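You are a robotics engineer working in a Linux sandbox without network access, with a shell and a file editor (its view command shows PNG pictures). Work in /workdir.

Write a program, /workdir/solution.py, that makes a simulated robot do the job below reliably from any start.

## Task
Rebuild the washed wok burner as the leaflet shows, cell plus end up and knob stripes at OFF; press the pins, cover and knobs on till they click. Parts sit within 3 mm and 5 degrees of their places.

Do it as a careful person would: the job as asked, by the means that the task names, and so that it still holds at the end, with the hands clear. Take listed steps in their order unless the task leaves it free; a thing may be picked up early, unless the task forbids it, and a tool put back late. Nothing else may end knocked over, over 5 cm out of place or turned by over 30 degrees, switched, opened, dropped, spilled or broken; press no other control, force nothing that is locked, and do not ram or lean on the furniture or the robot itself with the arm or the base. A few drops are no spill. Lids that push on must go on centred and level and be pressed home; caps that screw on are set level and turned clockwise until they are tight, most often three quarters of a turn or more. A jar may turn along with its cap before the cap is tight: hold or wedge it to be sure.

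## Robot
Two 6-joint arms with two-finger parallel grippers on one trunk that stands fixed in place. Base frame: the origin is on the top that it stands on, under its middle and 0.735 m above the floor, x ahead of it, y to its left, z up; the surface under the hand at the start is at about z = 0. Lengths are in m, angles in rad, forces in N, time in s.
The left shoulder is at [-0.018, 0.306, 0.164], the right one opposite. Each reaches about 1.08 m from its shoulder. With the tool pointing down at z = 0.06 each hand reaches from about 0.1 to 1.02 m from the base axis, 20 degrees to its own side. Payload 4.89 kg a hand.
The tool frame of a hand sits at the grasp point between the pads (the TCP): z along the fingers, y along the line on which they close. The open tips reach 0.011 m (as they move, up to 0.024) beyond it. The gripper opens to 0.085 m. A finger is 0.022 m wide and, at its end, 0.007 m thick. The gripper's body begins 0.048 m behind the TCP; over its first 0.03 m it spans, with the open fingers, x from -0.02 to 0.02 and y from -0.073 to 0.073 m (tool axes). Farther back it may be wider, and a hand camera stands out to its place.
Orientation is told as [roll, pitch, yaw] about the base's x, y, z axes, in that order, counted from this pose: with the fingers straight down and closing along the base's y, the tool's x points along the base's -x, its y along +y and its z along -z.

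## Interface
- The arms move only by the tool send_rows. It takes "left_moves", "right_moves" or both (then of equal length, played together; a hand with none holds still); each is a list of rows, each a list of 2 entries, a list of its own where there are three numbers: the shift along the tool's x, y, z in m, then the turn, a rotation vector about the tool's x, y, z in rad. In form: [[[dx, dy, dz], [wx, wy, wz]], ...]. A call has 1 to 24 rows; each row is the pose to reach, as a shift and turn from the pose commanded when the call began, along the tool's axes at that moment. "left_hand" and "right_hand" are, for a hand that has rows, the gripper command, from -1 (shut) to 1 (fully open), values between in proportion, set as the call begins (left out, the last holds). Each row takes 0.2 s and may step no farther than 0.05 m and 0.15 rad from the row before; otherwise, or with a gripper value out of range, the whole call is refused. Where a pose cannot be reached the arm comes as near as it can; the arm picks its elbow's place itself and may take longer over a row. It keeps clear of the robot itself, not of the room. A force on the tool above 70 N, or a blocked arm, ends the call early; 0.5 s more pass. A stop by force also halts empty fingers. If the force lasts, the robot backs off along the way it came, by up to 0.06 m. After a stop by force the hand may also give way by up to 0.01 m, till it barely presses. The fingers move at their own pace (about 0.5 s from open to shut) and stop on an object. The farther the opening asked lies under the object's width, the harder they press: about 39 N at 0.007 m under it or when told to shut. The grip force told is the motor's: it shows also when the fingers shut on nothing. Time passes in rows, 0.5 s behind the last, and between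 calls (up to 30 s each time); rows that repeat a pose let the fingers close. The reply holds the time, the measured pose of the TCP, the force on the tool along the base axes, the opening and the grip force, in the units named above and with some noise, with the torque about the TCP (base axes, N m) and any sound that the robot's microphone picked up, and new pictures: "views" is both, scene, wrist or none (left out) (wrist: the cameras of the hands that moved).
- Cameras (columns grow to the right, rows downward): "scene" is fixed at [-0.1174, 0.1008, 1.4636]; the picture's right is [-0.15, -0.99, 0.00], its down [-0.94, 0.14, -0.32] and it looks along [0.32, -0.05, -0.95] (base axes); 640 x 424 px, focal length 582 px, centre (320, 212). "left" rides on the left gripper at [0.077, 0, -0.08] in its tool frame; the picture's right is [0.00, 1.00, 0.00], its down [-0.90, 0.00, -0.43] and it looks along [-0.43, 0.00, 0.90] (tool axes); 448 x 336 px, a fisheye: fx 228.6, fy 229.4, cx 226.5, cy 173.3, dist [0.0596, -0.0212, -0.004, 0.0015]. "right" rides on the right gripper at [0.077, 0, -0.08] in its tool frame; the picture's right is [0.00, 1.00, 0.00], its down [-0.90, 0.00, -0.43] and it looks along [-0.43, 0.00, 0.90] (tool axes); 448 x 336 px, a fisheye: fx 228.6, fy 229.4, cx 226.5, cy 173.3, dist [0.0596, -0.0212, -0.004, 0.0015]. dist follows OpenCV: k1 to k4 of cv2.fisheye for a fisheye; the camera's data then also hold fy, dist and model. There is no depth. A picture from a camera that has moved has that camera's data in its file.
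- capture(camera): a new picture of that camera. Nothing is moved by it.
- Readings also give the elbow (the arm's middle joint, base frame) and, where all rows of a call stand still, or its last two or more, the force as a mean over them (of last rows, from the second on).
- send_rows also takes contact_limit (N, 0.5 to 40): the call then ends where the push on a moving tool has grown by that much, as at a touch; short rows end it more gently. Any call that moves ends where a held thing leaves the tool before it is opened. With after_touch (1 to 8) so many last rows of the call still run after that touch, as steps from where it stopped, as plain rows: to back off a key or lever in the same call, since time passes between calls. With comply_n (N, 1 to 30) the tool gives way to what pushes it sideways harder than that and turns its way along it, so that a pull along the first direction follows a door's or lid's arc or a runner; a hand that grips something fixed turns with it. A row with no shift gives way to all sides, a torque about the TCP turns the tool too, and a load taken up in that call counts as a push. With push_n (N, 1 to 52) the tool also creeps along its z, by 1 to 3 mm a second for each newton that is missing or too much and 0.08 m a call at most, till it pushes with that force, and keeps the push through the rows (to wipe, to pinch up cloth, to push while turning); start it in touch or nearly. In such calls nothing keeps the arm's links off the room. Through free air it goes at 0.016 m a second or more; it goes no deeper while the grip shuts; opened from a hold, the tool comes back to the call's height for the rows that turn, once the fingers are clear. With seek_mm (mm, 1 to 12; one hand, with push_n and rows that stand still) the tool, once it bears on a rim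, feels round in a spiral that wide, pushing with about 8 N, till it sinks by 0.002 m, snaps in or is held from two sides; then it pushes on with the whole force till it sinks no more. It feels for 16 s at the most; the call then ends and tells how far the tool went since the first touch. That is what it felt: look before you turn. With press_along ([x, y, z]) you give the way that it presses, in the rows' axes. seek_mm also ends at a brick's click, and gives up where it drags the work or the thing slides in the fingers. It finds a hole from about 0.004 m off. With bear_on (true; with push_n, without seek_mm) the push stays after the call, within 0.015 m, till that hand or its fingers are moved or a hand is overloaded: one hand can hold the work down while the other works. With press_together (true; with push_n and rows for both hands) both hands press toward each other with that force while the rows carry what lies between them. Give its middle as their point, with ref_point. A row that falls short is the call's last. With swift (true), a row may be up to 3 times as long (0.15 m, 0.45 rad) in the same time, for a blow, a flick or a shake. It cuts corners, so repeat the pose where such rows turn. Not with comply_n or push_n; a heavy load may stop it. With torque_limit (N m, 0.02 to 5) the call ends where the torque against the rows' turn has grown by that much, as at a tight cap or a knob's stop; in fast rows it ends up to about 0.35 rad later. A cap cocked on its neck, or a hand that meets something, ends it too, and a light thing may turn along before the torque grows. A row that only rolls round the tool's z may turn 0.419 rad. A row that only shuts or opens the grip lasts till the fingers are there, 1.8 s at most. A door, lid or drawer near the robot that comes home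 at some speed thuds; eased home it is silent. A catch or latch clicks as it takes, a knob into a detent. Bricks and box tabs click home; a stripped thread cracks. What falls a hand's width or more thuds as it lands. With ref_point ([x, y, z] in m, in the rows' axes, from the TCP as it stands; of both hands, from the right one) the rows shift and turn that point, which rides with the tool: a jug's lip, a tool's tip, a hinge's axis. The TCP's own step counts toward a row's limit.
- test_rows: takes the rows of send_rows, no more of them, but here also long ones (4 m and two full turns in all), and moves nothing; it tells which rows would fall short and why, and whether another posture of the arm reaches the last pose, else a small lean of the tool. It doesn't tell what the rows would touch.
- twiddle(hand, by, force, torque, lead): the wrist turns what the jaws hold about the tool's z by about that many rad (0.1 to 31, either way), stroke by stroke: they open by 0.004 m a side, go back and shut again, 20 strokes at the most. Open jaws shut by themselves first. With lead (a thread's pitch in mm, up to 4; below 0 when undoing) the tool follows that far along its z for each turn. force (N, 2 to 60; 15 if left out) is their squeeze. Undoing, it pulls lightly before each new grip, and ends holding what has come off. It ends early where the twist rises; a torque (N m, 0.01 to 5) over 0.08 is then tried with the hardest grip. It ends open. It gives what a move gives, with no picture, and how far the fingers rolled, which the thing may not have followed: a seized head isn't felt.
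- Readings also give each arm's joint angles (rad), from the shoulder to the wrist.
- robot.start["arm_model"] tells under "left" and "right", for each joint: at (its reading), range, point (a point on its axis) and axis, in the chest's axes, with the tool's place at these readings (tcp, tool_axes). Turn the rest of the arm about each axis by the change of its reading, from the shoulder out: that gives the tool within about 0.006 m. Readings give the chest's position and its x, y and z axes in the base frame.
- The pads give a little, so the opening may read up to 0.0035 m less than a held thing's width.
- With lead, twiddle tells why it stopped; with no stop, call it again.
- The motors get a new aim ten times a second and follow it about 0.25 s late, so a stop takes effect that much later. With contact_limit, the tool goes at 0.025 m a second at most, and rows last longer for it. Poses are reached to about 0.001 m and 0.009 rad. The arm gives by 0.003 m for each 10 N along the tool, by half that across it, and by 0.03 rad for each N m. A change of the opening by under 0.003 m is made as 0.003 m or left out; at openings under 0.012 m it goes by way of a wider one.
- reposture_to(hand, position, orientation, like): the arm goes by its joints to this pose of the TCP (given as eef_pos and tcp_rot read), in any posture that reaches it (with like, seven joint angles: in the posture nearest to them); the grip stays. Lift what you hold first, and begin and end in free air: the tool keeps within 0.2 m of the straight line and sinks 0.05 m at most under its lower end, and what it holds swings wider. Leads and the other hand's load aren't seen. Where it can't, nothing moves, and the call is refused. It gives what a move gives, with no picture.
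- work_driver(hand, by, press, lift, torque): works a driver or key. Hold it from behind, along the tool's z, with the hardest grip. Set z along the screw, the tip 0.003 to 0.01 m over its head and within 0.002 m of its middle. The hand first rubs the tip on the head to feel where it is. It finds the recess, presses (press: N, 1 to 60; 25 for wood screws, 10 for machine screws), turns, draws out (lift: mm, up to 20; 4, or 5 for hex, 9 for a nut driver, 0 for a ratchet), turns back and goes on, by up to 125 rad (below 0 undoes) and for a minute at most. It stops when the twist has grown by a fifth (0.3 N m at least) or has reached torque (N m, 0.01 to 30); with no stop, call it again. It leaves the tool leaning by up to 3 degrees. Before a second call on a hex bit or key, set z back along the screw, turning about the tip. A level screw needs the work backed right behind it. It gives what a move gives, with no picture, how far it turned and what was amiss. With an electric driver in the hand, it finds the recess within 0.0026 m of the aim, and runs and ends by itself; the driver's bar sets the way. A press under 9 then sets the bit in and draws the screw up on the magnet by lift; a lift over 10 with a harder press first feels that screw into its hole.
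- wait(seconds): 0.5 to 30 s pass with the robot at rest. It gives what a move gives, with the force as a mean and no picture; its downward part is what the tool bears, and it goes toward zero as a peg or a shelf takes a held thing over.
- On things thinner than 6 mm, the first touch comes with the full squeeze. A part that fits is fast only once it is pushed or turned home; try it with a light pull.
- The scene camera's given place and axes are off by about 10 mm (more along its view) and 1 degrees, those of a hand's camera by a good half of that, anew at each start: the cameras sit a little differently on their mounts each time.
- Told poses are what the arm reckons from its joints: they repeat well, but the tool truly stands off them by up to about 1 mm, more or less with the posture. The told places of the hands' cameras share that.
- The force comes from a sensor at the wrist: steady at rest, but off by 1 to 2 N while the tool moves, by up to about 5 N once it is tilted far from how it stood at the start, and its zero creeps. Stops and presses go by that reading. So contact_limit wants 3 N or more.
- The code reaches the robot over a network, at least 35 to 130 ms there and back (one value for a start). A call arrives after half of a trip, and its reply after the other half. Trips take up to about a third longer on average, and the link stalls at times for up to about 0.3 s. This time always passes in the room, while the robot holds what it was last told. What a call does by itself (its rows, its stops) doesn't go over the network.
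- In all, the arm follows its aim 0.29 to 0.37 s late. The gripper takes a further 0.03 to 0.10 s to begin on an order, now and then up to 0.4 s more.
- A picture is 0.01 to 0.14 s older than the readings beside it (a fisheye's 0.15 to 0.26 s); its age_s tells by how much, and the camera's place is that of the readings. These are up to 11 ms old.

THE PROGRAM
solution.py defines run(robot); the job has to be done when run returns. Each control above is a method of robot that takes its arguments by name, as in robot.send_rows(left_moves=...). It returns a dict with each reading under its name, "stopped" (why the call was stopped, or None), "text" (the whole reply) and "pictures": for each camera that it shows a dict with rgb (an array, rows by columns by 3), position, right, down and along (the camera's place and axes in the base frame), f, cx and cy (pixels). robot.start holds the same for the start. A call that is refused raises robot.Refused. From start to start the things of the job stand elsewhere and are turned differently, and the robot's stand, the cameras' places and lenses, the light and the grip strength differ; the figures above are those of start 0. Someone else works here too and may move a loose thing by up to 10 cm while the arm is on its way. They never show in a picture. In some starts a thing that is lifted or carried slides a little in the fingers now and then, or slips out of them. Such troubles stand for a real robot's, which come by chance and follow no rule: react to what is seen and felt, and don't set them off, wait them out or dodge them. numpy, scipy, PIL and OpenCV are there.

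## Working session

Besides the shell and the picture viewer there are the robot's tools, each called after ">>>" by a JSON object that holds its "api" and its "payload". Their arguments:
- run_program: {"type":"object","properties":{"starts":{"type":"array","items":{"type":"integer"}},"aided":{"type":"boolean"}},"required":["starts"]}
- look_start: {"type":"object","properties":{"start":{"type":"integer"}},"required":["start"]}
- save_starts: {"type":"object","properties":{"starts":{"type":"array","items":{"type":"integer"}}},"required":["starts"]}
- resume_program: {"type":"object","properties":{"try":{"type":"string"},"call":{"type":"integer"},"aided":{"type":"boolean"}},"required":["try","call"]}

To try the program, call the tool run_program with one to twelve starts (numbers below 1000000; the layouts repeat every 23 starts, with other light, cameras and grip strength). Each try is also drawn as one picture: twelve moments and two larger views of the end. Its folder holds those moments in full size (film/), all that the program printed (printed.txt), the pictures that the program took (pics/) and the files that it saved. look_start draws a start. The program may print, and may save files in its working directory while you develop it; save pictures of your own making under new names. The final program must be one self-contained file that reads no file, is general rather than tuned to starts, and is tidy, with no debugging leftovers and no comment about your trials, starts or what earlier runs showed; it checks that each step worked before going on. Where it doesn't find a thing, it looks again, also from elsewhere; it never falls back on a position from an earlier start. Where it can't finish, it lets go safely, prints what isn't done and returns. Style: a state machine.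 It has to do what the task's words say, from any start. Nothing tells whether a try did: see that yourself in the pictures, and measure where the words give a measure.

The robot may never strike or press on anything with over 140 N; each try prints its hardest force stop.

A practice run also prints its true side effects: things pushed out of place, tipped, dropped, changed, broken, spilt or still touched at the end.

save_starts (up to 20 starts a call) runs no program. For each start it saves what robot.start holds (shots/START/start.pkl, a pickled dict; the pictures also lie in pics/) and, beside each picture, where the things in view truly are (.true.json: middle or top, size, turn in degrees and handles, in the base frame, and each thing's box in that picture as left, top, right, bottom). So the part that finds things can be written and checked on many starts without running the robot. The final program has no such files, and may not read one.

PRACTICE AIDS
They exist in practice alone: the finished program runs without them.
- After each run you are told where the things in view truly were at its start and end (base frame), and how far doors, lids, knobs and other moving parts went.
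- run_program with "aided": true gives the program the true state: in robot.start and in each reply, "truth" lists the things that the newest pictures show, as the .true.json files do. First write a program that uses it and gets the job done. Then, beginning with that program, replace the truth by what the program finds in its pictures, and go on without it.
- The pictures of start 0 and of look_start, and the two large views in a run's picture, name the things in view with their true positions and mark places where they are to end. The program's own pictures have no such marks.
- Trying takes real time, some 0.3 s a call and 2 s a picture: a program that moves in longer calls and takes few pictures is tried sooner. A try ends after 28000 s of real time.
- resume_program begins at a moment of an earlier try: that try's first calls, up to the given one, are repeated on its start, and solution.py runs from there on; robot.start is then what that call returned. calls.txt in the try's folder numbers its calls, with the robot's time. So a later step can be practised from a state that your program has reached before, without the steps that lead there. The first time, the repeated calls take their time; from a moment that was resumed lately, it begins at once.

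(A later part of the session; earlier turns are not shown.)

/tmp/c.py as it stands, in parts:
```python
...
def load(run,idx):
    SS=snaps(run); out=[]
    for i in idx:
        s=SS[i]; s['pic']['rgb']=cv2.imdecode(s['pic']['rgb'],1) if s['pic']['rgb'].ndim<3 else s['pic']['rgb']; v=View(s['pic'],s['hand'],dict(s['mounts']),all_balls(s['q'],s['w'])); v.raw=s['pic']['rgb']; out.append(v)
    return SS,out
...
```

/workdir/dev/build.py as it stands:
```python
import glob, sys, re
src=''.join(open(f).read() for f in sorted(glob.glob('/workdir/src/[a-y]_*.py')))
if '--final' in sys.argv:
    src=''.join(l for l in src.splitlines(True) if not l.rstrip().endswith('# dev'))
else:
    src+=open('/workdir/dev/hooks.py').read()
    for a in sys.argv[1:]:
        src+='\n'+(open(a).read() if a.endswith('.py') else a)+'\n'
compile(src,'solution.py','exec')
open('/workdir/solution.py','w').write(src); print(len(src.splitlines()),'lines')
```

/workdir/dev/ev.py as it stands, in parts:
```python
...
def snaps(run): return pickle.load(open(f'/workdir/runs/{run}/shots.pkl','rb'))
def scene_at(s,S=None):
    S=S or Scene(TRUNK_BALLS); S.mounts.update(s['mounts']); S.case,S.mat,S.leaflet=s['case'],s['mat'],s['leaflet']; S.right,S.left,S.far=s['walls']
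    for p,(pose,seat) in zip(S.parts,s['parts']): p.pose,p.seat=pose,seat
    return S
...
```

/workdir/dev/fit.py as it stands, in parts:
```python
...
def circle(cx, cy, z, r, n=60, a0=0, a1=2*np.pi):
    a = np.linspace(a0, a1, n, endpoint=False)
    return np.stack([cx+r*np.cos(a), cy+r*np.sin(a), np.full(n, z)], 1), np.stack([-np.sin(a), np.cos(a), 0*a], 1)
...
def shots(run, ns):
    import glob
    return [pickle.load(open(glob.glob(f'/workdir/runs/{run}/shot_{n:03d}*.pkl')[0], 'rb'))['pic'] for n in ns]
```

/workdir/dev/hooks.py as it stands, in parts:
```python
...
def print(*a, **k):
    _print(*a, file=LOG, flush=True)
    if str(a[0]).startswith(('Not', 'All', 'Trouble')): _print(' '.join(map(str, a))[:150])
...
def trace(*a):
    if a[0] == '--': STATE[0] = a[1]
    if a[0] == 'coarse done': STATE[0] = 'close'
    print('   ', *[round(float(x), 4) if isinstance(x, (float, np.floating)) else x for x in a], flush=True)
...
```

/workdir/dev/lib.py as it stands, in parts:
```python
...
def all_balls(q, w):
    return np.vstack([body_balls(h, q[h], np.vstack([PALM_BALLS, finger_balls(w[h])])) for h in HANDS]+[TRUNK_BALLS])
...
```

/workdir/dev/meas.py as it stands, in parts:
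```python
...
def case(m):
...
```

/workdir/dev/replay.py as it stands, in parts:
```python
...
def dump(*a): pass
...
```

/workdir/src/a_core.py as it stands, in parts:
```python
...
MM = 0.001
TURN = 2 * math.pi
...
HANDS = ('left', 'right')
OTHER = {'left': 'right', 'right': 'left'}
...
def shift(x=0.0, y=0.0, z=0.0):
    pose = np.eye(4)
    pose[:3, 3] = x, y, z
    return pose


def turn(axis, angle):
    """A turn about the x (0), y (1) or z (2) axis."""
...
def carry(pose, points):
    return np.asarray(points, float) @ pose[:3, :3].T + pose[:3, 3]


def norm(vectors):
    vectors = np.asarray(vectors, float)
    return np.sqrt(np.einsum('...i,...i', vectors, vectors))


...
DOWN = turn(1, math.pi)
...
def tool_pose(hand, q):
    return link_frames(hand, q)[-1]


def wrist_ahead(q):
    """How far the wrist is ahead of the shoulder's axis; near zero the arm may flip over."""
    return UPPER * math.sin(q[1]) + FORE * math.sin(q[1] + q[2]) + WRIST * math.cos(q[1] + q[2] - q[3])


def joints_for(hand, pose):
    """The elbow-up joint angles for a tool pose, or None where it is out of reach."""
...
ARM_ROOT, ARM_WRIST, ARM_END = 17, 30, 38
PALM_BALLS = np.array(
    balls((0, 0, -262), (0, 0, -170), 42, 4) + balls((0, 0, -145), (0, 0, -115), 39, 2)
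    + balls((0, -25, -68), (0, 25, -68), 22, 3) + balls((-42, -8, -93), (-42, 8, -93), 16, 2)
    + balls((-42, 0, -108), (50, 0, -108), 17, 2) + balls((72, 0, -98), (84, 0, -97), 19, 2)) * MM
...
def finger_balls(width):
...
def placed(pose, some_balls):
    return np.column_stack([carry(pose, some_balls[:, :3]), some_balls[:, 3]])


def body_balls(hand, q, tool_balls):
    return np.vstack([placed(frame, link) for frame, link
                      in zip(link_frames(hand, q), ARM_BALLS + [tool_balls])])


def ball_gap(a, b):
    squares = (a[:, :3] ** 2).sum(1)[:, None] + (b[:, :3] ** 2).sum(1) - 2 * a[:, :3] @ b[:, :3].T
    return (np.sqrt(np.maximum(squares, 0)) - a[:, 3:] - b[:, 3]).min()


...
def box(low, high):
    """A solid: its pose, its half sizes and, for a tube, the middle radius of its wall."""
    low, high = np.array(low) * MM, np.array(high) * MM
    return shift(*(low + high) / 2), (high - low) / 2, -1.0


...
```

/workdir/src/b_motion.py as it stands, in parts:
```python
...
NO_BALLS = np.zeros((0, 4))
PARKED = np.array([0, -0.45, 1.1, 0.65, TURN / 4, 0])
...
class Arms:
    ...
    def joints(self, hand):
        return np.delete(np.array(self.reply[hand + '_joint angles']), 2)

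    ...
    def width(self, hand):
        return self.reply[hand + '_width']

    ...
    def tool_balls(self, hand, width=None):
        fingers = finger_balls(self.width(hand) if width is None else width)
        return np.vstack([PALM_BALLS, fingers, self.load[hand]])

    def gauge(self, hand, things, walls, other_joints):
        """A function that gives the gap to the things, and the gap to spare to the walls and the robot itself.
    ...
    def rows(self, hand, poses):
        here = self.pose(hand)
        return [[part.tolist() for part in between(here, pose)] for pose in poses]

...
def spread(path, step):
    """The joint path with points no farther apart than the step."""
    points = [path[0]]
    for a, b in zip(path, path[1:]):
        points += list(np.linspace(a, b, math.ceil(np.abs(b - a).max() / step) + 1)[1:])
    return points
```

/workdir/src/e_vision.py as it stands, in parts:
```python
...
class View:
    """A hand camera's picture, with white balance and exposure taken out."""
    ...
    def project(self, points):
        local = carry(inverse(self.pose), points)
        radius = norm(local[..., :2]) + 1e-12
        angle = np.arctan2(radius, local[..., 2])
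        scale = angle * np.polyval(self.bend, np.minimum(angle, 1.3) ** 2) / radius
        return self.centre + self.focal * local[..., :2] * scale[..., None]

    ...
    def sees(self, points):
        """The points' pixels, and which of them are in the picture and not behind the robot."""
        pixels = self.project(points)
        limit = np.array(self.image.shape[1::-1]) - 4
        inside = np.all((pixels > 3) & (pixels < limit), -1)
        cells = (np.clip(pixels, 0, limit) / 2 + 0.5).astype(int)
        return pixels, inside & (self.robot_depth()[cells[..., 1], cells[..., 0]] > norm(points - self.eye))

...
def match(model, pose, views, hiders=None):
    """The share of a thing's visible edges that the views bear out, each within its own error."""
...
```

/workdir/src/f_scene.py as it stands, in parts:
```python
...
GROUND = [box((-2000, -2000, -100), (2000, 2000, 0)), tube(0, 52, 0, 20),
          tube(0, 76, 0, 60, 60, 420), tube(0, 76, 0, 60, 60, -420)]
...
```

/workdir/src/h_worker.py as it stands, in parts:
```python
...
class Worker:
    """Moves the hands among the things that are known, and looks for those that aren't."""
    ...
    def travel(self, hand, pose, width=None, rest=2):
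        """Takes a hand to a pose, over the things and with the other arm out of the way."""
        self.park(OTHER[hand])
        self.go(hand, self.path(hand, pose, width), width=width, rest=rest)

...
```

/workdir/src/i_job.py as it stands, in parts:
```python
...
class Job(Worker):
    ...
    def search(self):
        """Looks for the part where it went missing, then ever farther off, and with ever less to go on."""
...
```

```bash
cd /workdir; cp -r src old/src_020; n=$(grep -n "Next: knob" runs/020_start153/trace.txt | head -1 | cut -d: -f1); tail -n +$n runs/020_start153/trace.txt | grep -v "^    look\|fitting\|\[snap" | cut -c1-130 | grep -v "^    \(drip\|white\|copper\|burner\|flame\|centre\|support\|cell\|bezel\|mat\|calib\)\|^   [a-z]" | head -120
```

```text
    Next: knob
    -- reach 845.9
    plan knob right 3.4 lean 0.4 0.06 True
    confirm [ 1.6  0.9 -0. ] 0.16
Trouble with the knob: it is no longer where it was
    -- recover 858.1
    -- choose 859.5
    Next: knob
    -- search 859.5
    seated knob [0.1, 0.06, 0.05, 0.16] [-2.8  0.6 16.6] [-1.1  4.  22.5] 5.58
    seated knob [0.2, 0.07, 0.07, 0.1] [ 0.4  0.5 -0.5] [  0.1   0.1 165.6] 33.12
    knob 0.53 [ 45. 343.  77.] 0.64 
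    knob 0.49 [-15. 362.  40.] 1.83 
    -- choose 1158.3
    Next: knob
    -- reach 1158.3
Trouble with the knob: there is no way to grip it
    -- recover 1158.3
    -- choose 1189.5
    Next: knob
    -- search 1189.5
    seated knob [0.16, 0.12, 0.16, 0.24] [ 2.7  2.6 16.8] [9.4 0.4 1.5] 5.64
    seated knob [0.27, 0.17, 0.07, 0.09] [ 1.2 -1.4 -0.2] [  -0.1    0.  -133.5] 26.71
Trouble with the knob: it was not found
    -- recover 1513.3
    -- choose 1544.5
    -- survey 1544.5
    knob 0.75 [ 214. -584.   20.] 0.0 TAKEN
    coarse done
    knob 0.79 [ 214. -584.   20.] 0.0 TAKEN
case [ 0.3747 -0.1466  0.    ] -0.021467760686071122 walls -0.8400000000000003 0.5700000000000001 0.7440000000000001 cpu 1095.2332
    -- choose 1699.9
    Next: knob
    -- search 1699.9
    seated knob [0.25, 0.31, 0.29, 0.3] [ 5.5 -3.5 -0.7] [ -16.4   -0.6 -158.7] 31.9
    seated knob [0.21, 0.21, 0.23, 0.12] [-1.4 -3.6  2.2] [   0.2    1.7 -123.4] 24.68
    seated knob [0.14, 0.07, 0.07, 0.03] [ 1.4 -0.9 -0.3] [ 0.   0.1 -1. ] 0.59
Trouble with the knob: it was not found
    -- recover 2047.0
    -- choose 2078.1
    -- survey 2078.1
    knob 0.74 [ 214. -584.   20.] 0.0 TAKEN
    coarse done
    knob 0.76 [ 214. -584.   20.] 0.0 TAKEN
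case [ 0.3747 -0.1472 -0.    ] -0.018888456363459656 walls -0.8420000000000003 0.5700000000000001 0.7460000000000001 cpu 1626.1078
    -- choose 2198.9
    Next: knob
    -- search 2198.9
    seated knob [0.07, 0.07, 0.07, 0.09] [ 0.3 -2.2 18. ] [ -9.1   9.5 -91.3] 18.45
    knob 0.48 [657. 420.  19.] 1.57 
    knob 0.44 [652. 419.  19.] 1.57 
    seated knob [0.11, 0.11, 0.03, 0.07] [-0.3 -0.3  0.1] [-0.  -0.  -0.9] 0.17
    -- choose 2661.2
    Next: knob
    -- reach 2661.2
Trouble with the knob: there is no way to grip it
    -- recover 2661.2
    -- choose 2692.4
    Next: knob
    -- search 2692.4
    seated knob [0.27, 0.24, 0.14, 0.19] [-0.6  0.5  0.1] [   0.     0.  -167.3] 33.45
    seated knob [0.17, 0.12, 0.06, 0.05] [-0.6  0.5  0.1] [ 0.  -0.1 -1.3] 0.27
Trouble with the knob: it was not found
    -- give_up 3017.5
Not done: knob, knob
cpu 2722.580864045
```

View /workdir/runs/020_start153/film.png

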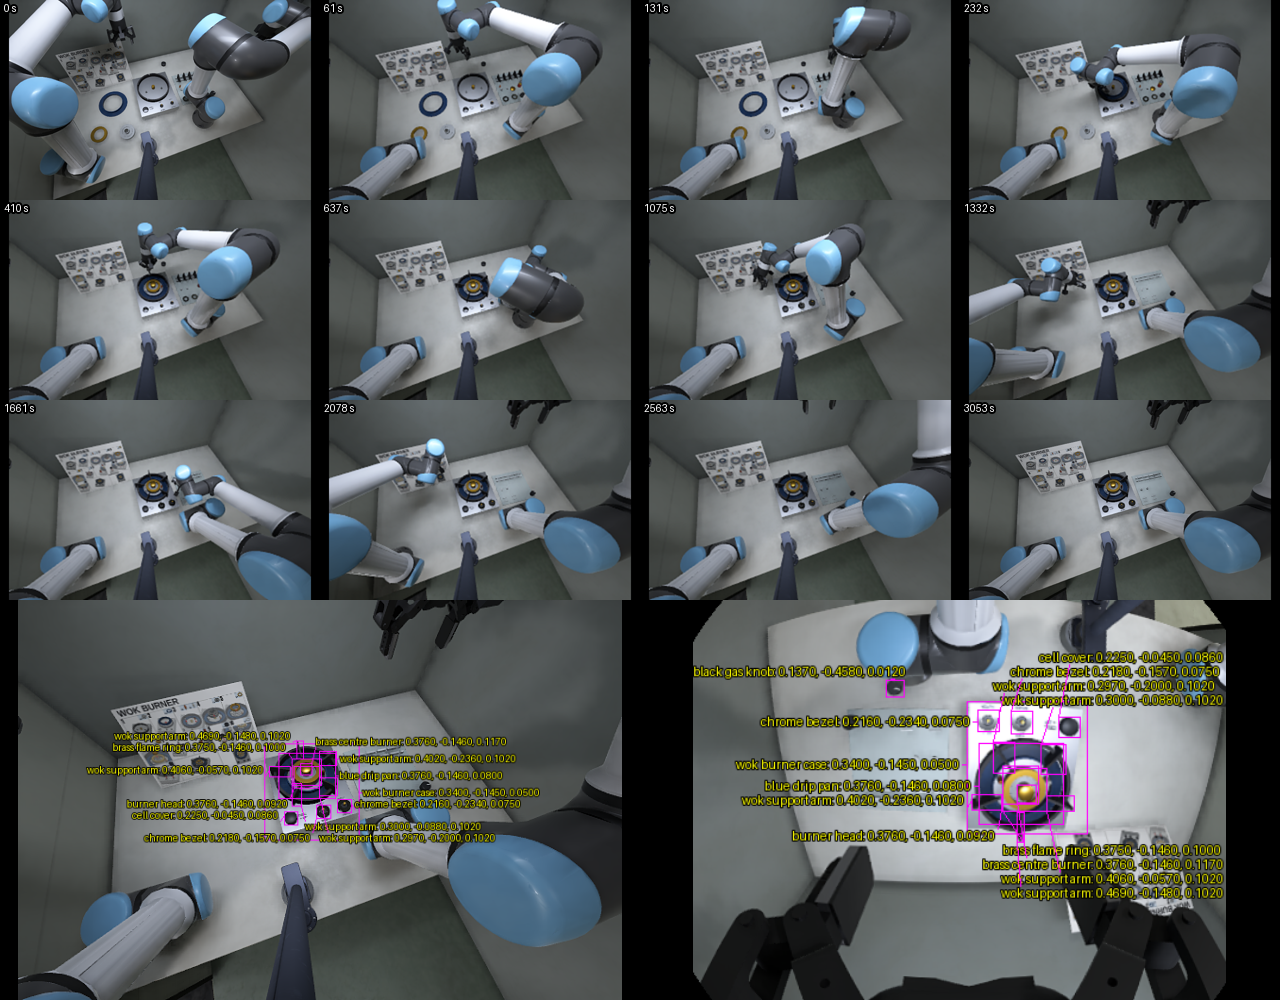

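```bash
cd /workdir; cat > /tmp/t1.py <<'EOF'
exec(open('/workdir/dev/ev.py').read())
SS=snaps('020_start153'); P=np.array([0.137,-0.458,0.012]); print(len(SS)); out=[]
for i,s in enumerate(SS):
    if s['t']<850 or s['t']>1700: continue
    S=scene_at(s); s['pic']['rgb']=cv2.imdecode(s['pic']['rgb'],1); v=View(s['pic'],s['hand'],S.mounts,all_balls(s['q'],s['w']))
    px,seen=v.sees(P[None])
    if seen[0]: out.append((norm(v.eye-P),i,s['hand'],round(s['t']),v,s['pic']['rgb']))
print([(round(d,2),i,h,t) for d,i,h,t,_,_ in out])
ims=[]
for d,i,h,t,v,im in sorted(out,key=lambda e:e[0])[:6]:
    im=cv2.resize(np.clip((im/255.)**0.7*255,0,255).astype(np.uint8),None,fx=2,fy=2); a=np.linspace(0,TURN,120)
    for r,z,c in ((0.076,0,(255,0,0)),(0.064,0,(0,255,0))):
        for q in v.project(np.c_[0.06+r*np.cos(a),-0.42+r*np.sin(a),z+0*a]): cv2.circle(im,tuple(np.round(q*2+.5).astype(int)),1,c,-1)
    c=(v.project(P)*2).astype(int); im=np.pad(im,((400,400),(400,400),(0,0))); ims.append(im[c[1]+200:c[1]+600,c[0]+200:c[0]+600])
cv2.imwrite('/workdir/pics/a.png',np.vstack([np.hstack(ims[:3]),np.hstack(ims[3:6])])[...,::-1])
EOF
export OMP_NUM_THREADS=1 OPENBLAS_NUM_THREADS=1; timeout 280 python3 /tmp/t1.py
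```

```text
408
[(np.float64(0.2), 154, 'right', 858), (np.float64(0.28), 155, np.str_('right'), 864), (np.float64(0.27), 156, np.str_('right'), 866), (np.float64(0.28), 157, np.str_('right'), 869), (np.float64(0.23), 158, np.str_('left'), 888), (np.float64(0.26), 159, np.str_('right'), 901), (np.float64(0.33), 161, np.str_('right'), 918), (np.float64(0.35), 165, np.str_('right'), 938), (np.float64(0.43), 171, np.str_('right'), 1003), (np.float64(0.2), 201, np.str_('left'), 1326), (np.float64(0.48), 204, np.str_('left'), 1341), (np.float64(0.29), 205, np.str_('left'), 1345), (np.float64(0.6), 213, np.str_('right'), 1422), (np.float64(0.41), 216, np.str_('right'), 1467), (np.float64(0.66), 217, np.str_('right'), 1472), (np.float64(0.31), 218, np.str_('right'), 1476), (np.float64(0.43), 219, np.str_('right'), 1480), (np.float64(0.29), 221, np.str_('right'), 1487), (np.float64(0.71), 227, 'right', 1544), (np.float64(0.58), 228, np.str_('left'), 1550), (np.float64(0.6), 237, np.str_('right'), 1601), (np.float64(0.48), 238, np.str_('right'), 1604), (np.float64(0.43), 240, np.str_('right'), 1613), (np.float64(0.43), 242, np.str_('right'), 1622), (np.float64(0.35), 245, np.str_('right'), 1642), (np.float64(0.26), 248, np.str_('right'), 1661), (np.float64(0.23), 250, np.str_('right'), 1668), (np.float64(0.35), 252, np.str_('right'), 1678), (np.float64(0.3), 254, np.str_('right'), 1685)]
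```

View /workdir/pics/a.png

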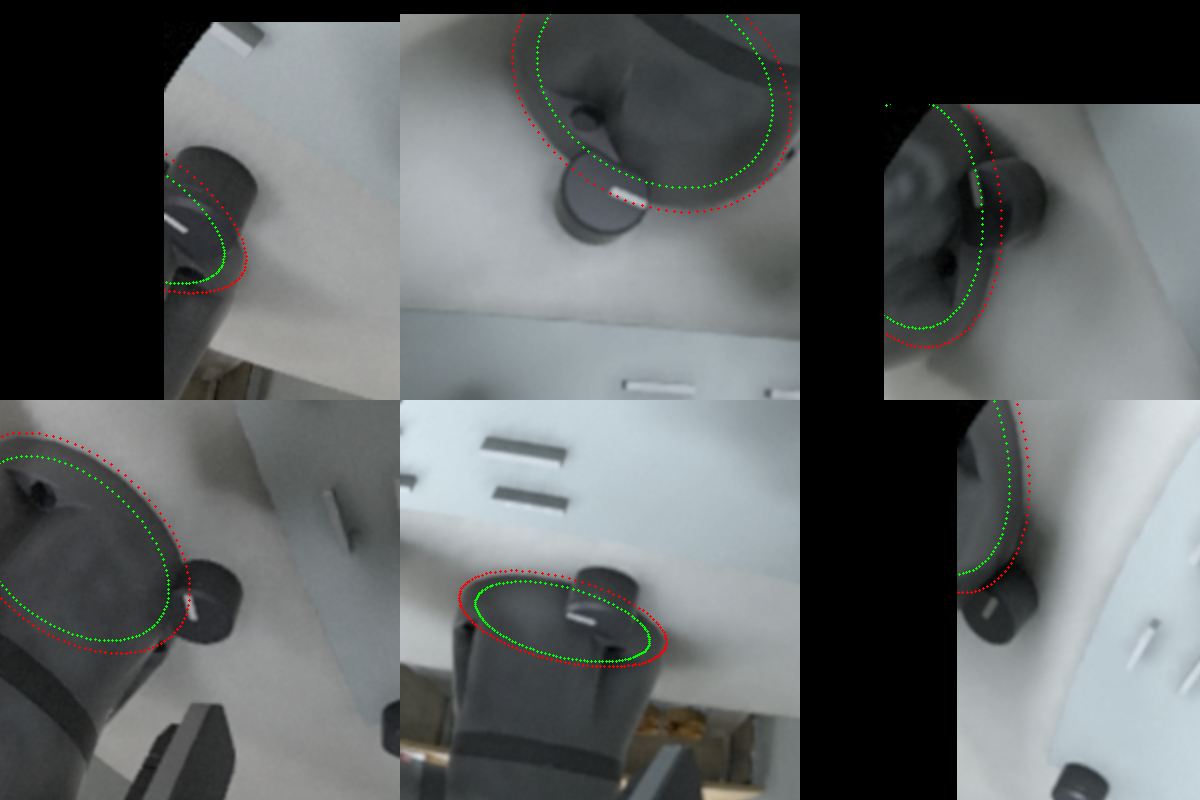

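```bash
cd /workdir; cat dev/t_plan.py | head -30; grep -n "def scene_at" -A 12 dev/lib.py
```

```text
exec(open('/workdir/dev/ev.py').read())
found_trace=lambda *a:None
def chain(S,part,seat,log):
    A=Arms(FakeRobot({h:PARKED for h in HANDS}))
    for stage in range(6):
        t0=time.time(); P=Planner(A,S,part); plan=P.best(S.case@seat) if tilt(part.pose)<1.1 else None
        if plan is None or tilt(plan.hold@DOWN)>0.7: plan=P.by_stages() or plan
        if plan is None and (plan:=P.drag()):
            log.append(f"{plan.hand[0]} DRAG {((plan.goal-part.pose)[:2,3]/MM).round()} c{plan.cost:.1f} lean{tilt(part.pose@plan.hold@DOWN):.1f} {time.time()-t0:.0f}s"); part.pose=plan.goal; continue
        if plan is None: log.append(f'NONE({time.time()-t0:.0f}s)'); return False
        log.append(f"{plan.hand[0]} w{plan.width/MM:.0f}/{plan.opening/MM:.0f} c{plan.cost:.1f} lean{tilt(part.pose@plan.hold@DOWN):.1f} {'seat' if plan.to_seat else 'stand' if tilt(plan.goal)<0.1 else 'lay'} {time.time()-t0:.0f}s")
        if plan.to_seat: return True
        part.pose=S.settled(part.kind.model,plan.goal)
    return False
def f(job):
    run,a,b,idx,true,reach=job; SS=snaps(run); S=scene_at(SS[a]); V,_=load_views(run,S.mounts); V=V[a:b]
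    part=S.parts[idx] if isinstance(idx,int) else next(p for p in S.parts if idx in p.kind.name and p.pose is None); k=part.kind; part.pose=None
    part.pose=S.candidates(k,V,S.fallen_guesses(k,V,np.array(true),60))[0][1]
    seat=next(s for s in k.seats if not any(p.seat is not None and np.allclose(s,p.seat) for p in S.parts)); log=[]; chain(S,part,seat,log)
    return f'{run} {k.name}: '+' > '.join(log)
if __name__=='__main__' and 't_plan.py' in sys.argv[0]:
  pmap(f,[('017_start119',102,108,'arm',(.423,-.3,.013),.13),('017_start121',101,107,'arm',(.354,-.107,.015),.13),
 ('016_start14',109,114,'arm',(.433,-.072,.05),.13),('016_start20',150,153,'knob',(.263,-.642,.012),.13),
 ('016_start29',56,67,1,(.527,-.172,.006),.13),('017_start114',32,45,1,(.451,-.313,.019),.13)])
```

```bash
cd /workdir; cat dev/x_oracle.py; ls runs | grep 015; head -c 1500 runs/015*/printed.txt
```

```text
def _run(robot):
    w=Worker(robot); a=w.arms; rng=np.random.default_rng(1); OUT=[]
    for hand in HANDS:
        sg=1 if hand=='left' else -1
        for width in (0.085,0.052):
            w.travel(hand, shift(0.32,0.08*sg,0.25)@DOWN, width)
            n=0
            while n<130:
                ang=rng.uniform(-1.7,1.7); r=rng.uniform(0.05,0.13); p=np.array([r*math.cos(ang),r*math.sin(ang),rng.uniform(0.02,0.12)])
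                R=turn(2,rng.uniform(0,TURN))@turn(1,rng.uniform(-0.9,0.9))@DOWN
                out=unit(np.array([math.cos(ang*0.7),math.sin(ang*0.7),0.1]))
                P=[shift(*(p+out*d))@R for d in (0.16,0.0)]
                Q=[joints_for(hand,x) for x in P]
                if any(q is None for q in Q): continue
                g=a.gauge(hand,GROUND,GROUND,PARKED); tb=a.tool_balls(hand)
                if g(Q[0],tb)[1]<0.005 or g(Q[1],tb)[1]>-0.005 or min(wrist_ahead(q) for q in Q)<0.12: continue
                path=spread([a.joints(hand),joints_for(hand,shift(z=0.1)@P[0]) if joints_for(hand,shift(z=0.1)@P[0]) is not None else Q[0],Q[0]],0.8)
                poses=[tool_pose(hand,q) for q in path[1:]]+[shift(*(p+out*d))@R for d in (0.12,0.08,0.04,0)]
                try: t=robot.test_rows(**{hand+'_moves':a.rows(hand,poses)})['text']
                except robot.Refused as e: t='REF '+str(e)
                OUT.append((hand,a.width(hand),poses,out,t)); n+=1
    pickle.dump(OUT,open('oracle.pkl','wb'))
015_start33
```

```bash
cd /workdir; cat > dev/x_oracle2.py <<'EOF'
def _run(robot):
    w=Worker(robot); a=w.arms; rng=np.random.default_rng(1); OUT=[]
    for hand in HANDS:
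        sg=1 if hand=='left' else -1
        for side in (1,-1):
            w.travel(hand, shift(0.45,0.25*sg*side,0.25)@DOWN, 0.06)
            n=tries=0
            while n<70 and tries<20000:
                tries+=1
                ang=rng.uniform(-1.7,1.7); r=rng.uniform(0.06,0.11); out=np.array([math.cos(ang),math.sin(ang),0]); p=np.array([0.06,0.42*sg*side,rng.uniform(0.025,0.04)])+r*out
                R=turn(2,ang+rng.uniform(-.6,.6))@turn(1,rng.uniform(0.5,1.1))@turn(2,rng.choice([0,math.pi])+rng.uniform(-.4,.4))@DOWN
                P=[shift(*(p+out*d))@R for d in (0.12,0.0)]
                Q=[joints_for(hand,x) for x in P]
                if any(q is None for q in Q): continue
                g=a.gauge(hand,GROUND[:1],[box((2000,-10,0),(2100,10,10))],PARKED); tb=a.tool_balls(hand)
                if g(Q[0],tb)[1]<0.005 or g(Q[1],tb)[1]>-0.01 or min(wrist_ahead(q) for q in Q)<0.12: continue
                path=spread([a.joints(hand),joints_for(hand,shift(z=0.1)@P[0]) if joints_for(hand,shift(z=0.1)@P[0]) is not None else Q[0],Q[0]],0.8)
                poses=[tool_pose(hand,q) for q in path[1:]]+[shift(*(p+out*d))@R for d in (0.08,0.06,0.04,0.03,0.02,0.01,0)]
                try: t=robot.test_rows(**{hand+'_moves':a.rows(hand,poses)})['text']
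                except robot.Refused as e: t='REF '+str(e)
                OUT.append((hand,side,a.width(hand),poses,out,t)); n+=1
    pickle.dump(OUT,open('oracle.pkl','wb'))
EOF
python3 dev/build.py dev/x_oracle2.py
```

```text
2440 lines
```

>>> {"api": "run_program", "payload": {"starts": [153], "aided": true}}

```text
start 153: the program ran to its end; ended at 44 s after 286 calls; force stops 0; side effects: none; picture: runs/021_start153/film.png
truly, at the start (base frame, m): wok burner case middle [0.34, -0.145, 0.05], turned -91.0 degrees; blue drip pan middle [0.38, 0.173, 0.01], turned -100.0 degrees; burner head middle [0.134, 0.112, 0.022], turned -140.0 degrees; brass flame ring middle [0.177, 0.295, 0.008], turned 89.0 degrees; brass centre burner middle [0.302, -0.452, 0.019], turned 84.0 degrees; red cell middle [0.316, -0.521, 0.039], turned -93.0 degrees; wok support arm middle [0.411, -0.375, 0.04], turned -3.0 degrees; wok support arm middle [0.408, -0.423, 0.04], turned -3.0 degrees; wok support arm middle [0.405, -0.471, 0.04], turned -3.0 degrees; wok support arm middle [0.402, -0.519, 0.04], turned -3.0 degrees; wok support arm middle [0.399, -0.567, 0.04], turned -3.0 degrees; chrome bezel middle [0.235, -0.361, 0.02], turned -93.0 degrees; chrome bezel middle [0.231, -0.433, 0.02], turned -93.0 degrees; cell cover middle [0.63, -0.32, 0.011], turned -110.0 degrees; white spark pin middle [0.15, -0.548, 0.022], turned 37.0 degrees; black gas knob middle [0.227, -0.501, 0.02], turned -58.0 degrees
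truly, at the end (base frame, m): wok burner case middle [0.34, -0.145, 0.05], turned -91.0 degrees; blue drip pan middle [0.38, 0.173, 0.01], turned -100.0 degrees; burner head middle [0.134, 0.112, 0.022], turned -140.0 degrees; brass flame ring middle [0.177, 0.295, 0.008], turned 89.0 degrees; brass centre burner middle [0.302, -0.452, 0.019], turned 84.0 degrees; red cell middle [0.316, -0.521, 0.039], turned -93.0 degrees; wok support arm middle [0.411, -0.375, 0.04], turned -3.0 degrees; wok support arm middle [0.408, -0.423, 0.04], turned -3.0 degrees; wok support arm middle [0.405, -0.471, 0.04], turned -3.0 degrees; wok support arm middle [0.402, -0.519, 0.04], turned -3.0 degrees; wok support arm middle [0.399, -0.567, 0.04], turned -3.0 degrees; chrome bezel middle [0.235, -0.361, 0.02], turned -93.0 degrees; chrome bezel middle [0.231, -0.433, 0.02], turned -93.0 degrees; cell cover middle [0.63, -0.32, 0.011], turned -110.0 degrees; black gas knob middle [0.227, -0.501, 0.02], turned -58.0 degrees; copper flame sensor middle [0.35, -0.36, 0.03], turned -48.0 degrees
```

```bash
cd /workdir; cat > /tmp/t1.py <<'EOF'
exec(open('/workdir/dev/ev.py').read())
O=pickle.load(open('/workdir/runs/021_start153/oracle.pkl','rb')); print(len(O))
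for o in O[:3]+O[75:78]: print(o[0],o[1],len(o[3]),o[5][:420])
EOF
python3 /tmp/t1.py
```

```text
280
left 1 9 left hand would fall short: row 7, 8, 9 (row 7: the arm would meet the robot's body; short by 0.004 m and 0.0 rad; no clear posture reaches the last pose from here)
left 1 11 left hand would fall short: row 3, 4, 5, 6, 7, 8, 9, 10, 11 (row 3: joint 6 at its end (1 is at the shoulder); short by 0.026 m and 0.908 rad; no clear posture reaches the last pose from here)
left 1 10 left hand would fall short: row 5, 6, 7, 8, 9, 10 (row 5: the arm would meet the robot's body; short by 0.007 m and 0.0 rad; no clear posture reaches the last pose from here)
left -1 11 left hand would fall short: row 9, 10, 11 (row 9: the arm would meet the robot's body; short by 0.006 m and 0.0 rad; no clear posture reaches the last pose from here)
left -1 11 left hand would fall short: row 9, 10, 11 (row 9: the arm would meet the other arm; short by 0.009 m and 0.0 rad; no clear posture reaches the last pose from here)
left -1 12 left hand would fall short: row 10, 11, 12 (row 10: the arm would meet the robot's body; short by 0.004 m and 0.0 rad; no clear posture reaches the last pose from here)
```

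```bash
cd /workdir; cat > /tmp/t1.py <<'EOF'
exec(open('/workdir/dev/ev.py').read())
import re
O=pickle.load(open('/workdir/runs/021_start153/oracle.pkl','rb')); R=[]
for hand,side,w,poses,out,t in O:
    m=re.search(r"\(row (\d+): the arm would meet ([^;]*); short by ([\d.]+) m and ([\d.]+)",t)
    if m: 
        i=int(m[1])-1
        if i<len(poses)-7 or float(m[4])>0.02: continue
        P=shift(*out*float(m[3]))@poses[i]; why=m[2]
    elif 'short' in t: continue
    else: P=poses[-1]; why='free'
    q=joints_for(hand,P)
    if q is None: continue
    own=body_balls(hand,q,NO_BALLS if False else PALM_BALLS); F=placed(P,finger_balls(w)); oth=body_balls(OTHER[hand],PARKED,PALM_BALLS)
    tgt=own[:ARM_ROOT] if side==1 else oth
    b=own[0,:2]; b=b if side==1 else b*[1,-1]
    rad=(norm(F[:,:2]-b)-F[:,3]).min()
    R.append((side,why,ball_gap(F,tgt)/MM,ball_gap(own[ARM_END:],tgt)/MM,ball_gap(own[ARM_WRIST:ARM_END],tgt)/MM,rad/MM,ball_gap(own[ARM_END:],tgt[:4])/MM,ball_gap(F,tgt[:4])/MM))
for side in (1,-1):
  for why in sorted({r[1] for r in R}):
    A=np.array([r[2:] for r in R if r[0]==side and r[1]==why])
    if len(A): 
        print(side,why,len(A)); A=A[np.argsort(-A[:,:3].min(1))]
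        print(A[:5].round().astype(int).tolist(), A[len(A)//2].round().astype(int).tolist(),A[-2:].round().astype(int).tolist())
EOF
python3 /tmp/t1.py
```

```text
1 free 1
[[37, 19, 73, 90, 30, 37]] [37, 19, 73, 90, 30, 37] [[37, 19, 73, 90, 30, 37]]
1 the robot's body 114
[[49, 60, 131, 105, 74, 49], [48, 69, 154, 106, 101, 48], [47, 62, 129, 104, 73, 47], [46, 94, 139, 106, 95, 46], [46, 66, 153, 104, 100, 46]] [37, 60, 99, 91, 74, 37] [[40, 2, 59, 100, 21, 45], [32, 1, 71, 88, 26, 32]]
-1 the other arm 32
[[31, 38, 85, 123, 91, 67], [30, 47, 117, 113, 101, 53], [36, 28, 106, 139, 93, 85], [46, 27, 143, 105, 97, 46], [48, 27, 99, 134, 95, 78]] [32, 22, 82, 116, 60, 60] [[41, 7, 83, 100, 25, 45], [31, 4, 99, 84, 20, 31]]
-1 the robot's body 91
[[47, 101, 200, 104, 101, 47], [47, 55, 125, 105, 94, 47], [47, 68, 176, 106, 71, 47], [47, 67, 124, 104, 91, 47], [46, 59, 130, 105, 101, 48]] [38, 84, 167, 94, 90, 38] [[36, 19, 127, 94, 61, 36], [36, 16, 131, 91, 30, 36]]
```

```bash
cd /workdir
python3 - <<'EOF'
import re,glob,collections,numpy as np
S=collections.defaultdict(list)
for f in sorted(glob.glob('/workdir/runs/020_*/trace.txt')):
    st=''; cnt=collections.Counter(); conf=[]; case=[]; tu=[]
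    for l in open(f):
        m=re.match(r'\s+-- (\w+)',l)
        if m: st=m[1]; cnt[st]+=1
        m=re.match(r'\s+seated (.*?) \[([^\]]*)\].* ([\d.]+)$',l)
        if m and st in('check','inspect'): S[st,m[1]].append((max(eval(m[2])),float(m[3])))
        m=re.match(r'\s+confirm \[.*\] ([\d.]+)',l)
        if m: conf.append(float(m[1]))
        m=re.match(r'\s+case \[.*\] ([\d.]+)',l)
        if m: case.append(float(m[1]))
        m=re.match(r'\s+true up (\S+)',l)
        if m: tu.append(float(m[1]))
    print(f[22:-10],{k:v for k,v in cnt.items() if k in('search','press','set_down','drag','recover')},'conf',sorted(conf)[:3],'case',sorted(case)[:2],'true up',tu, 'seek',open(f).read().count('spiral')+open(f).read().count('felt'))
for k,v in S.items():
    v=np.array(v); print(k,len(v),'score min',v[:,0].min(),'astray max',np.sort(v[:,1])[-3:])
EOF
```

```text
t152 {} conf [0.45, 0.52, 0.52] case [0.62, 0.63] true up [-0.2, 0.8] seek 0
t153 {'recover': 10, 'search': 10, 'set_down': 1} conf [0.02, 0.16, 0.38] case [0.69, 0.69] true up [] seek 0
t154 {'search': 2, 'set_down': 3, 'recover': 1} conf [0.04, 0.49, 0.5] case [0.62, 0.62] true up [-0.9, -0.3] seek 0
t155 {'search': 1} conf [0.48, 0.52, 0.55] case [0.59, 0.61] true up [0.3, 0.6] seek 0
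t156 {'recover': 1, 'search': 1} conf [0.02, 0.49, 0.53] case [0.66, 0.66] true up [-0.4, -0.2] seek 0
t157 {} conf [0.52, 0.56, 0.59] case [0.71, 0.71] true up [0.1, 0.2] seek 0
t158 {'recover': 1, 'search': 1} conf [0.54, 0.54, 0.55] case [0.58, 0.62] true up [-0.4, 0.5] seek 0
t159 {} conf [0.45, 0.5, 0.5] case [0.58, 0.59] true up [0.7, -0.1] seek 0
t160 {'search': 2, 'set_down': 1, 'recover': 1} conf [0.43, 0.45, 0.57] case [0.62, 0.68] true up [-0.0, -0.2] seek 0
t161 {} conf [0.47, 0.55, 0.55] case [0.62, 0.62] true up [-0.3, 0.2] seek 0
t162 {'recover': 1, 'search': 1} conf [0.47, 0.47, 0.5] case [0.55, 0.6] true up [-0.7, -0.3] seek 0
t163 {'recover': 2, 'search': 2} conf [0.11, 0.56, 0.59] case [0.61, 0.63] true up [-0.1, 0.3] seek 0
('check', 'drip pan') 12 score min 0.79 astray max [0.32 0.33 0.43]
('check', 'white spark pin') 13 score min 0.49 astray max [0.26 0.27 2.65]
('check', 'copper flame sensor') 12 score min 0.46 astray max [0.11 0.13 0.15]
('check', 'burner head') 12 score min 0.55 astray max [0.28 0.29 0.4 ]
('check', 'flame ring') 13 score min 0.65 astray max [0.28 0.3  0.75]
('check', 'centre burner') 12 score min 0.54 astray max [0.23 0.24 0.38]
('check', 'support arm') 65 score min 0.46 astray max [2.18 2.61 3.04]
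('check', 'cell') 12 score min 0.47 astray max [0.31 0.35 0.55]
('check', 'cell cover') 12 score min 0.51 astray max [0.13 0.14 0.17]
('check', 'bezel') 24 score min 0.6 astray max [0.28 0.32 0.36]
('check', 'knob') 23 score min 0.52 astray max [0.3  0.35 4.59]
('inspect', 'drip pan') 11 score min 0.61 astray max [0.43 0.43 0.83]
('inspect', 'white spark pin') 11 score min 0.49 astray max [0.16 0.19 0.2 ]
('inspect', 'copper flame sensor') 11 score min 0.46 astray max [0.11 0.12 0.26]
('inspect', 'burner head') 11 score min 0.54 astray max [0.99 1.07 1.1 ]
('inspect', 'flame ring') 11 score min 0.78 astray max [0.28 0.29 0.34]
('inspect', 'centre burner') 11 score min 0.56 astray max [0.25 0.29 0.44]
('inspect', 'support arm') 55 score min 0.53 astray max [0.4  0.4  0.41]
('inspect', 'cell') 11 score min 0.08 astray max [ 8.67 14.24 15.03]
('inspect', 'cell cover') 11 score min 0.61 astray max [0.22 0.23 1.74]
('inspect', 'bezel') 22 score min 0.69 astray max [0.39 0.42 0.49]
('inspect', 'knob') 22 score min 0.62 astray max [0.39 0.64 1.37]
```

```bash
cd /workdir; cat > dev/t_end.py <<'EOF'
exec(open('/workdir/dev/ev.py').read())
def crop(s,P,half,size=150):
    S=scene_at(s); s['pic']['rgb']=cv2.imdecode(s['pic']['rgb'],1) if s['pic']['rgb'].ndim<3 else s['pic']['rgb']; v=View(s['pic'],s['hand'],S.mounts,all_balls(s['q'],s['w']))
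    c=v.project(P).astype(int); h=int(half*229/norm(P-v.eye)); im=np.pad(np.clip(v.image**0.7*220,0,255).astype(np.uint8),((300,300),(300,300),(0,0)))
    return cv2.resize(im[c[1]+300-h:c[1]+300+h,c[0]+300-h:c[0]+300+h],(size,size),interpolation=cv2.INTER_CUBIC)
A=[];B=[]
for f in sorted(glob.glob(f'/workdir/runs/{sys.argv[1]}_*/shots.pkl')):
    SS=snaps(f.split('/')[3]); c=[s for s in SS if s['state']=='check' and s['parts'][11][0] is not None and s['parts'][10][1] is not None and s['parts'][11][1] is None][-1]
    A.append(crop(c,carry(c['case'],[-.152,.098,.085]),0.03))
    c=[s for s in SS if s['state']=='check'][-1]; B.append(crop(c,carry(c['case'],[-.157,-.053,.095]),0.075,300))
cv2.imwrite('/workdir/pics/a.png',np.vstack([np.hstack(A),np.hstack(B[:6]),np.hstack(B[6:])])[...,::-1])
EOF
python3 dev/t_end.py 020
```

```text
(no output)
```

View /workdir/pics/a.png

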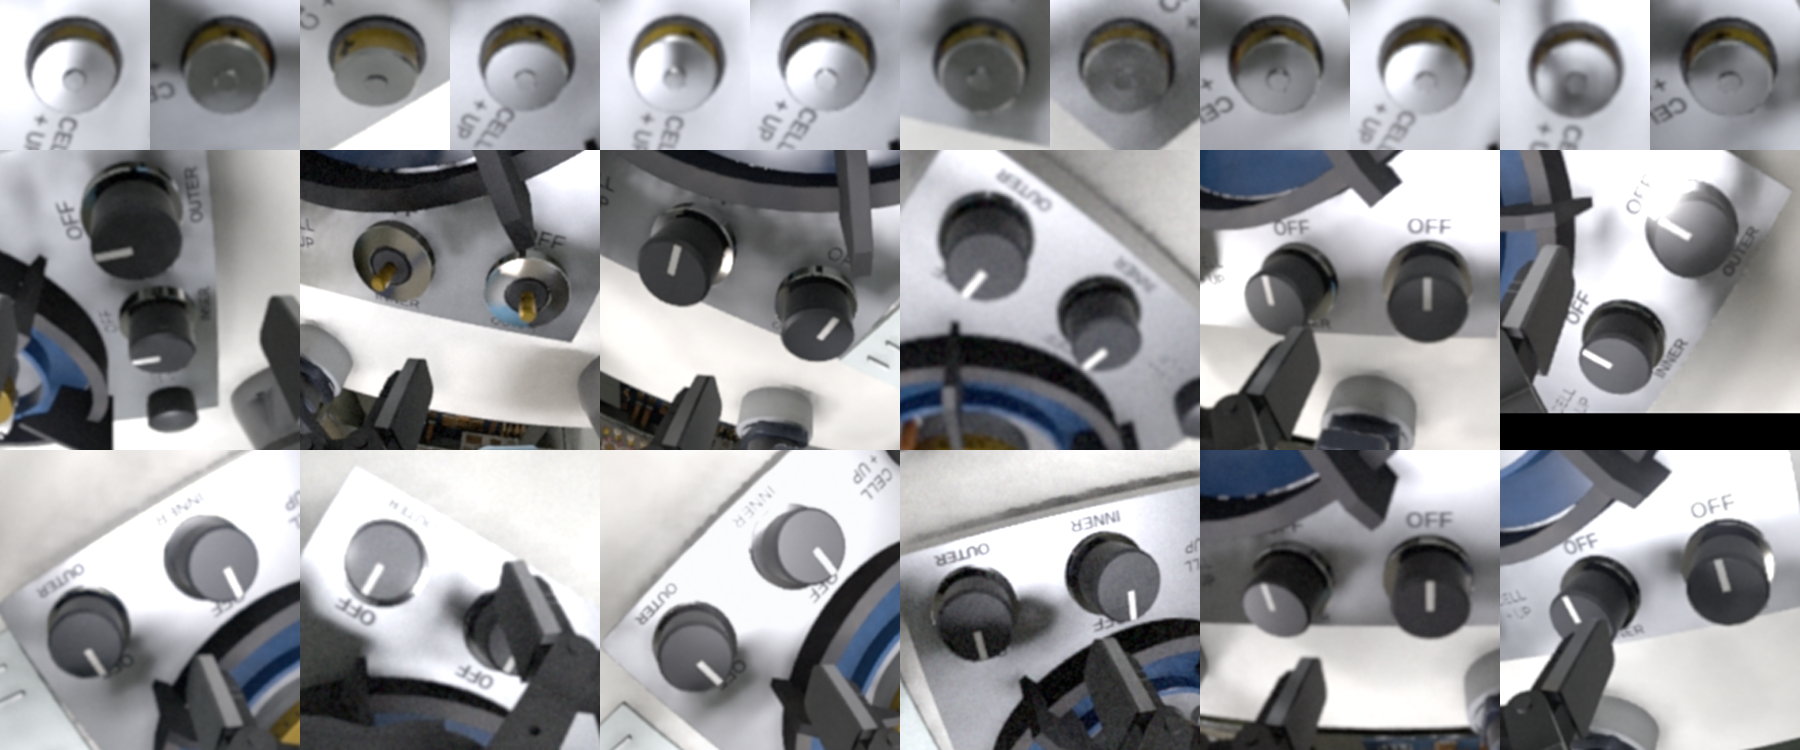

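```bash
cd /workdir; for d in runs/020_*; do echo "$d snaps: $(grep -c -i 'snap[^ ]* \(of\|as\|in\|home\)\|a snap\|snaps' $d/trace.txt) pulls: $(grep -c '^    pull' $d/trace.txt) $(grep 'seated knob' $d/trace.txt | tail -2 | sed 's/.*\] \[\(.*\)\] \[\(.*\)\] \(.*\)/(\1|\2)/' | tr -s ' ' | tr '\n' ' ')"; done; grep -m3 -i "sound\|microphone" runs/020_start152/trace.txt | cut -c1-250
```

```text
runs/020_start152 snaps: 0 pulls: 0 (-0. -0.4 0.3|-0. -0. 0.3) ( 0.6 -0.6 0. |-0. 0. 0.8) 
runs/020_start153 snaps: 0 pulls: 0 (-0.6 0.5 0.1| 0. 0. -167.3) (-0.6 0.5 0.1| 0. -0.1 -1.3) 
runs/020_start154 snaps: 0 pulls: 0 (-0.2 -0.1 0.4|-0. -0.1 0.7) (-0.6 -0.4 0.3| 0.1 -0. -0.7) 
runs/020_start155 snaps: 0 pulls: 0 (-0.2 0.1 0. | 0. -0. 6.9) (-0.2 -0.1 0. |-0. -0. 0.2) 
runs/020_start156 snaps: 0 pulls: 0 (-0.4 0.1 0.4| 0. -0.1 -0. ) (-0.6 -0. 0.3| 0. -0.1 -0.5) 
runs/020_start157 snaps: 0 pulls: 0 (-0.4 0.1 0.3|-0. -0.1 -0. ) (-0.4 0.1 0.5| 0.1 -0.1 -0. ) 
runs/020_start158 snaps: 0 pulls: 0 (-0.1 -0.6 0.1| 0. -0. -3.2) (-0.2 -0.2 0.2| 0. 0. -2.) 
runs/020_start159 snaps: 0 pulls: 0 ( 0.2 -0.5 0.1| 0. -0.1 -0.3) ( 0.5 -0.8 0.1| 0.1 -0.1 -0.6) 
runs/020_start160 snaps: 0 pulls: 0 ( 0. -0. 0.4| 0. -0.1 -0.8) (-0.1 -0.2 0.5| 0. -0. -1.3) 
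runs/020_start161 snaps: 0 pulls: 0 (-0.6 0.2 0.3| 0. -0.1 -0.5) (-0.7 0.5 0.2|-0. -0.1 0.8) 
runs/020_start162 snaps: 0 pulls: 0 (-0.5 -0.1 0.4|-0.1 -0. 0.6) (-0.8 -0.5 0.2| 0. 0. -1.4) 
runs/020_start163 snaps: 0 pulls: 0 (0.1 0.1 0.5|-0. -0.1 0.8) (-0.1 -0.1 0.6| 0. -0.1 -0.5) 
```

```bash
cd /workdir; for s in 155 158; do echo == $s; grep -n "seated knob\|true up\|-- inspect" runs/020_start$s/trace.txt | cut -c1-140; done; grep -v "\[snap" runs/020_start155/trace.txt | grep -i "snap" | cut -c1-200; for d in runs/020_*; do grep -v "\[snap" $d/trace.txt | grep -ci "snap"; done | tr '\n' ' '
```

```text
== 155
739:    true up 0.3
746:    seated knob [0.55, 0.49, 0.5, 0.46] [-0.3 -0.   0. ] [ 0.  -0.  -0.8] 0.16
776:    true up 0.6
783:    seated knob [0.43, 0.55, 0.47, 0.5] [-3.4 -0.2 13.9] [-1.   9.5 -0.1] 4.59
789:    seated knob [0.64, 0.53, 0.51, 0.18] [ 0.3 -1.  -0.3] [ 0.  -0.   0.4] 0.35
791:    -- inspect 837.9
831:    seated knob [0.62, 0.5, 0.18, 0.2] [-0.2  0.1  0. ] [ 0.  -0.   6.9] 1.37
833:    seated knob [0.71, 0.6, 0.54, 0.13] [-0.2 -0.1  0. ] [-0.  -0.   0.2] 0.08
== 158
698:    true up -0.4
705:    seated knob [0.7, 0.62, 0.62, 0.18] [ 0.  -0.2  0.1] [0.  0.  0.6] 0.12
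735:    true up 0.5
742:    seated knob [0.64, 0.57, 0.6, 0.23] [ 0.  -0.6  0.1] [ 0.1  0.  -0.5] 0.2
744:    -- inspect 778.4
784:    seated knob [0.64, 0.39, 0.52, 0.16] [-0.1 -0.6  0.1] [ 0.  -0.  -3.2] 0.64
786:    seated knob [0.7, 0.57, 0.52, 0.13] [-0.2 -0.2  0.2] [ 0.  0. -2.] 0.39
    push [-0.3   0.2  -0.89] [-4.6 -7.  26.3] 0.0115 None | heard: snap
    push [ 0.7   0.48 -1.75] [-4.2 -0.7 24.3] 0.012 None | heard: snap
    push [-0.56 -0.53  0.57] [-3.1 -3.6 25.1] 0.0428 None | heard: snap
    push [-0.25 -0.41  0.72] [-0.2 -7.  24.2] 0.0376 None | heard: snap
    push [-0.38 -0.65  0.45] [-4.  -2.8 23.9] 0.0379 None | heard: snap
5 3 5 5 5 5 5 5 5 5 5 5 
```

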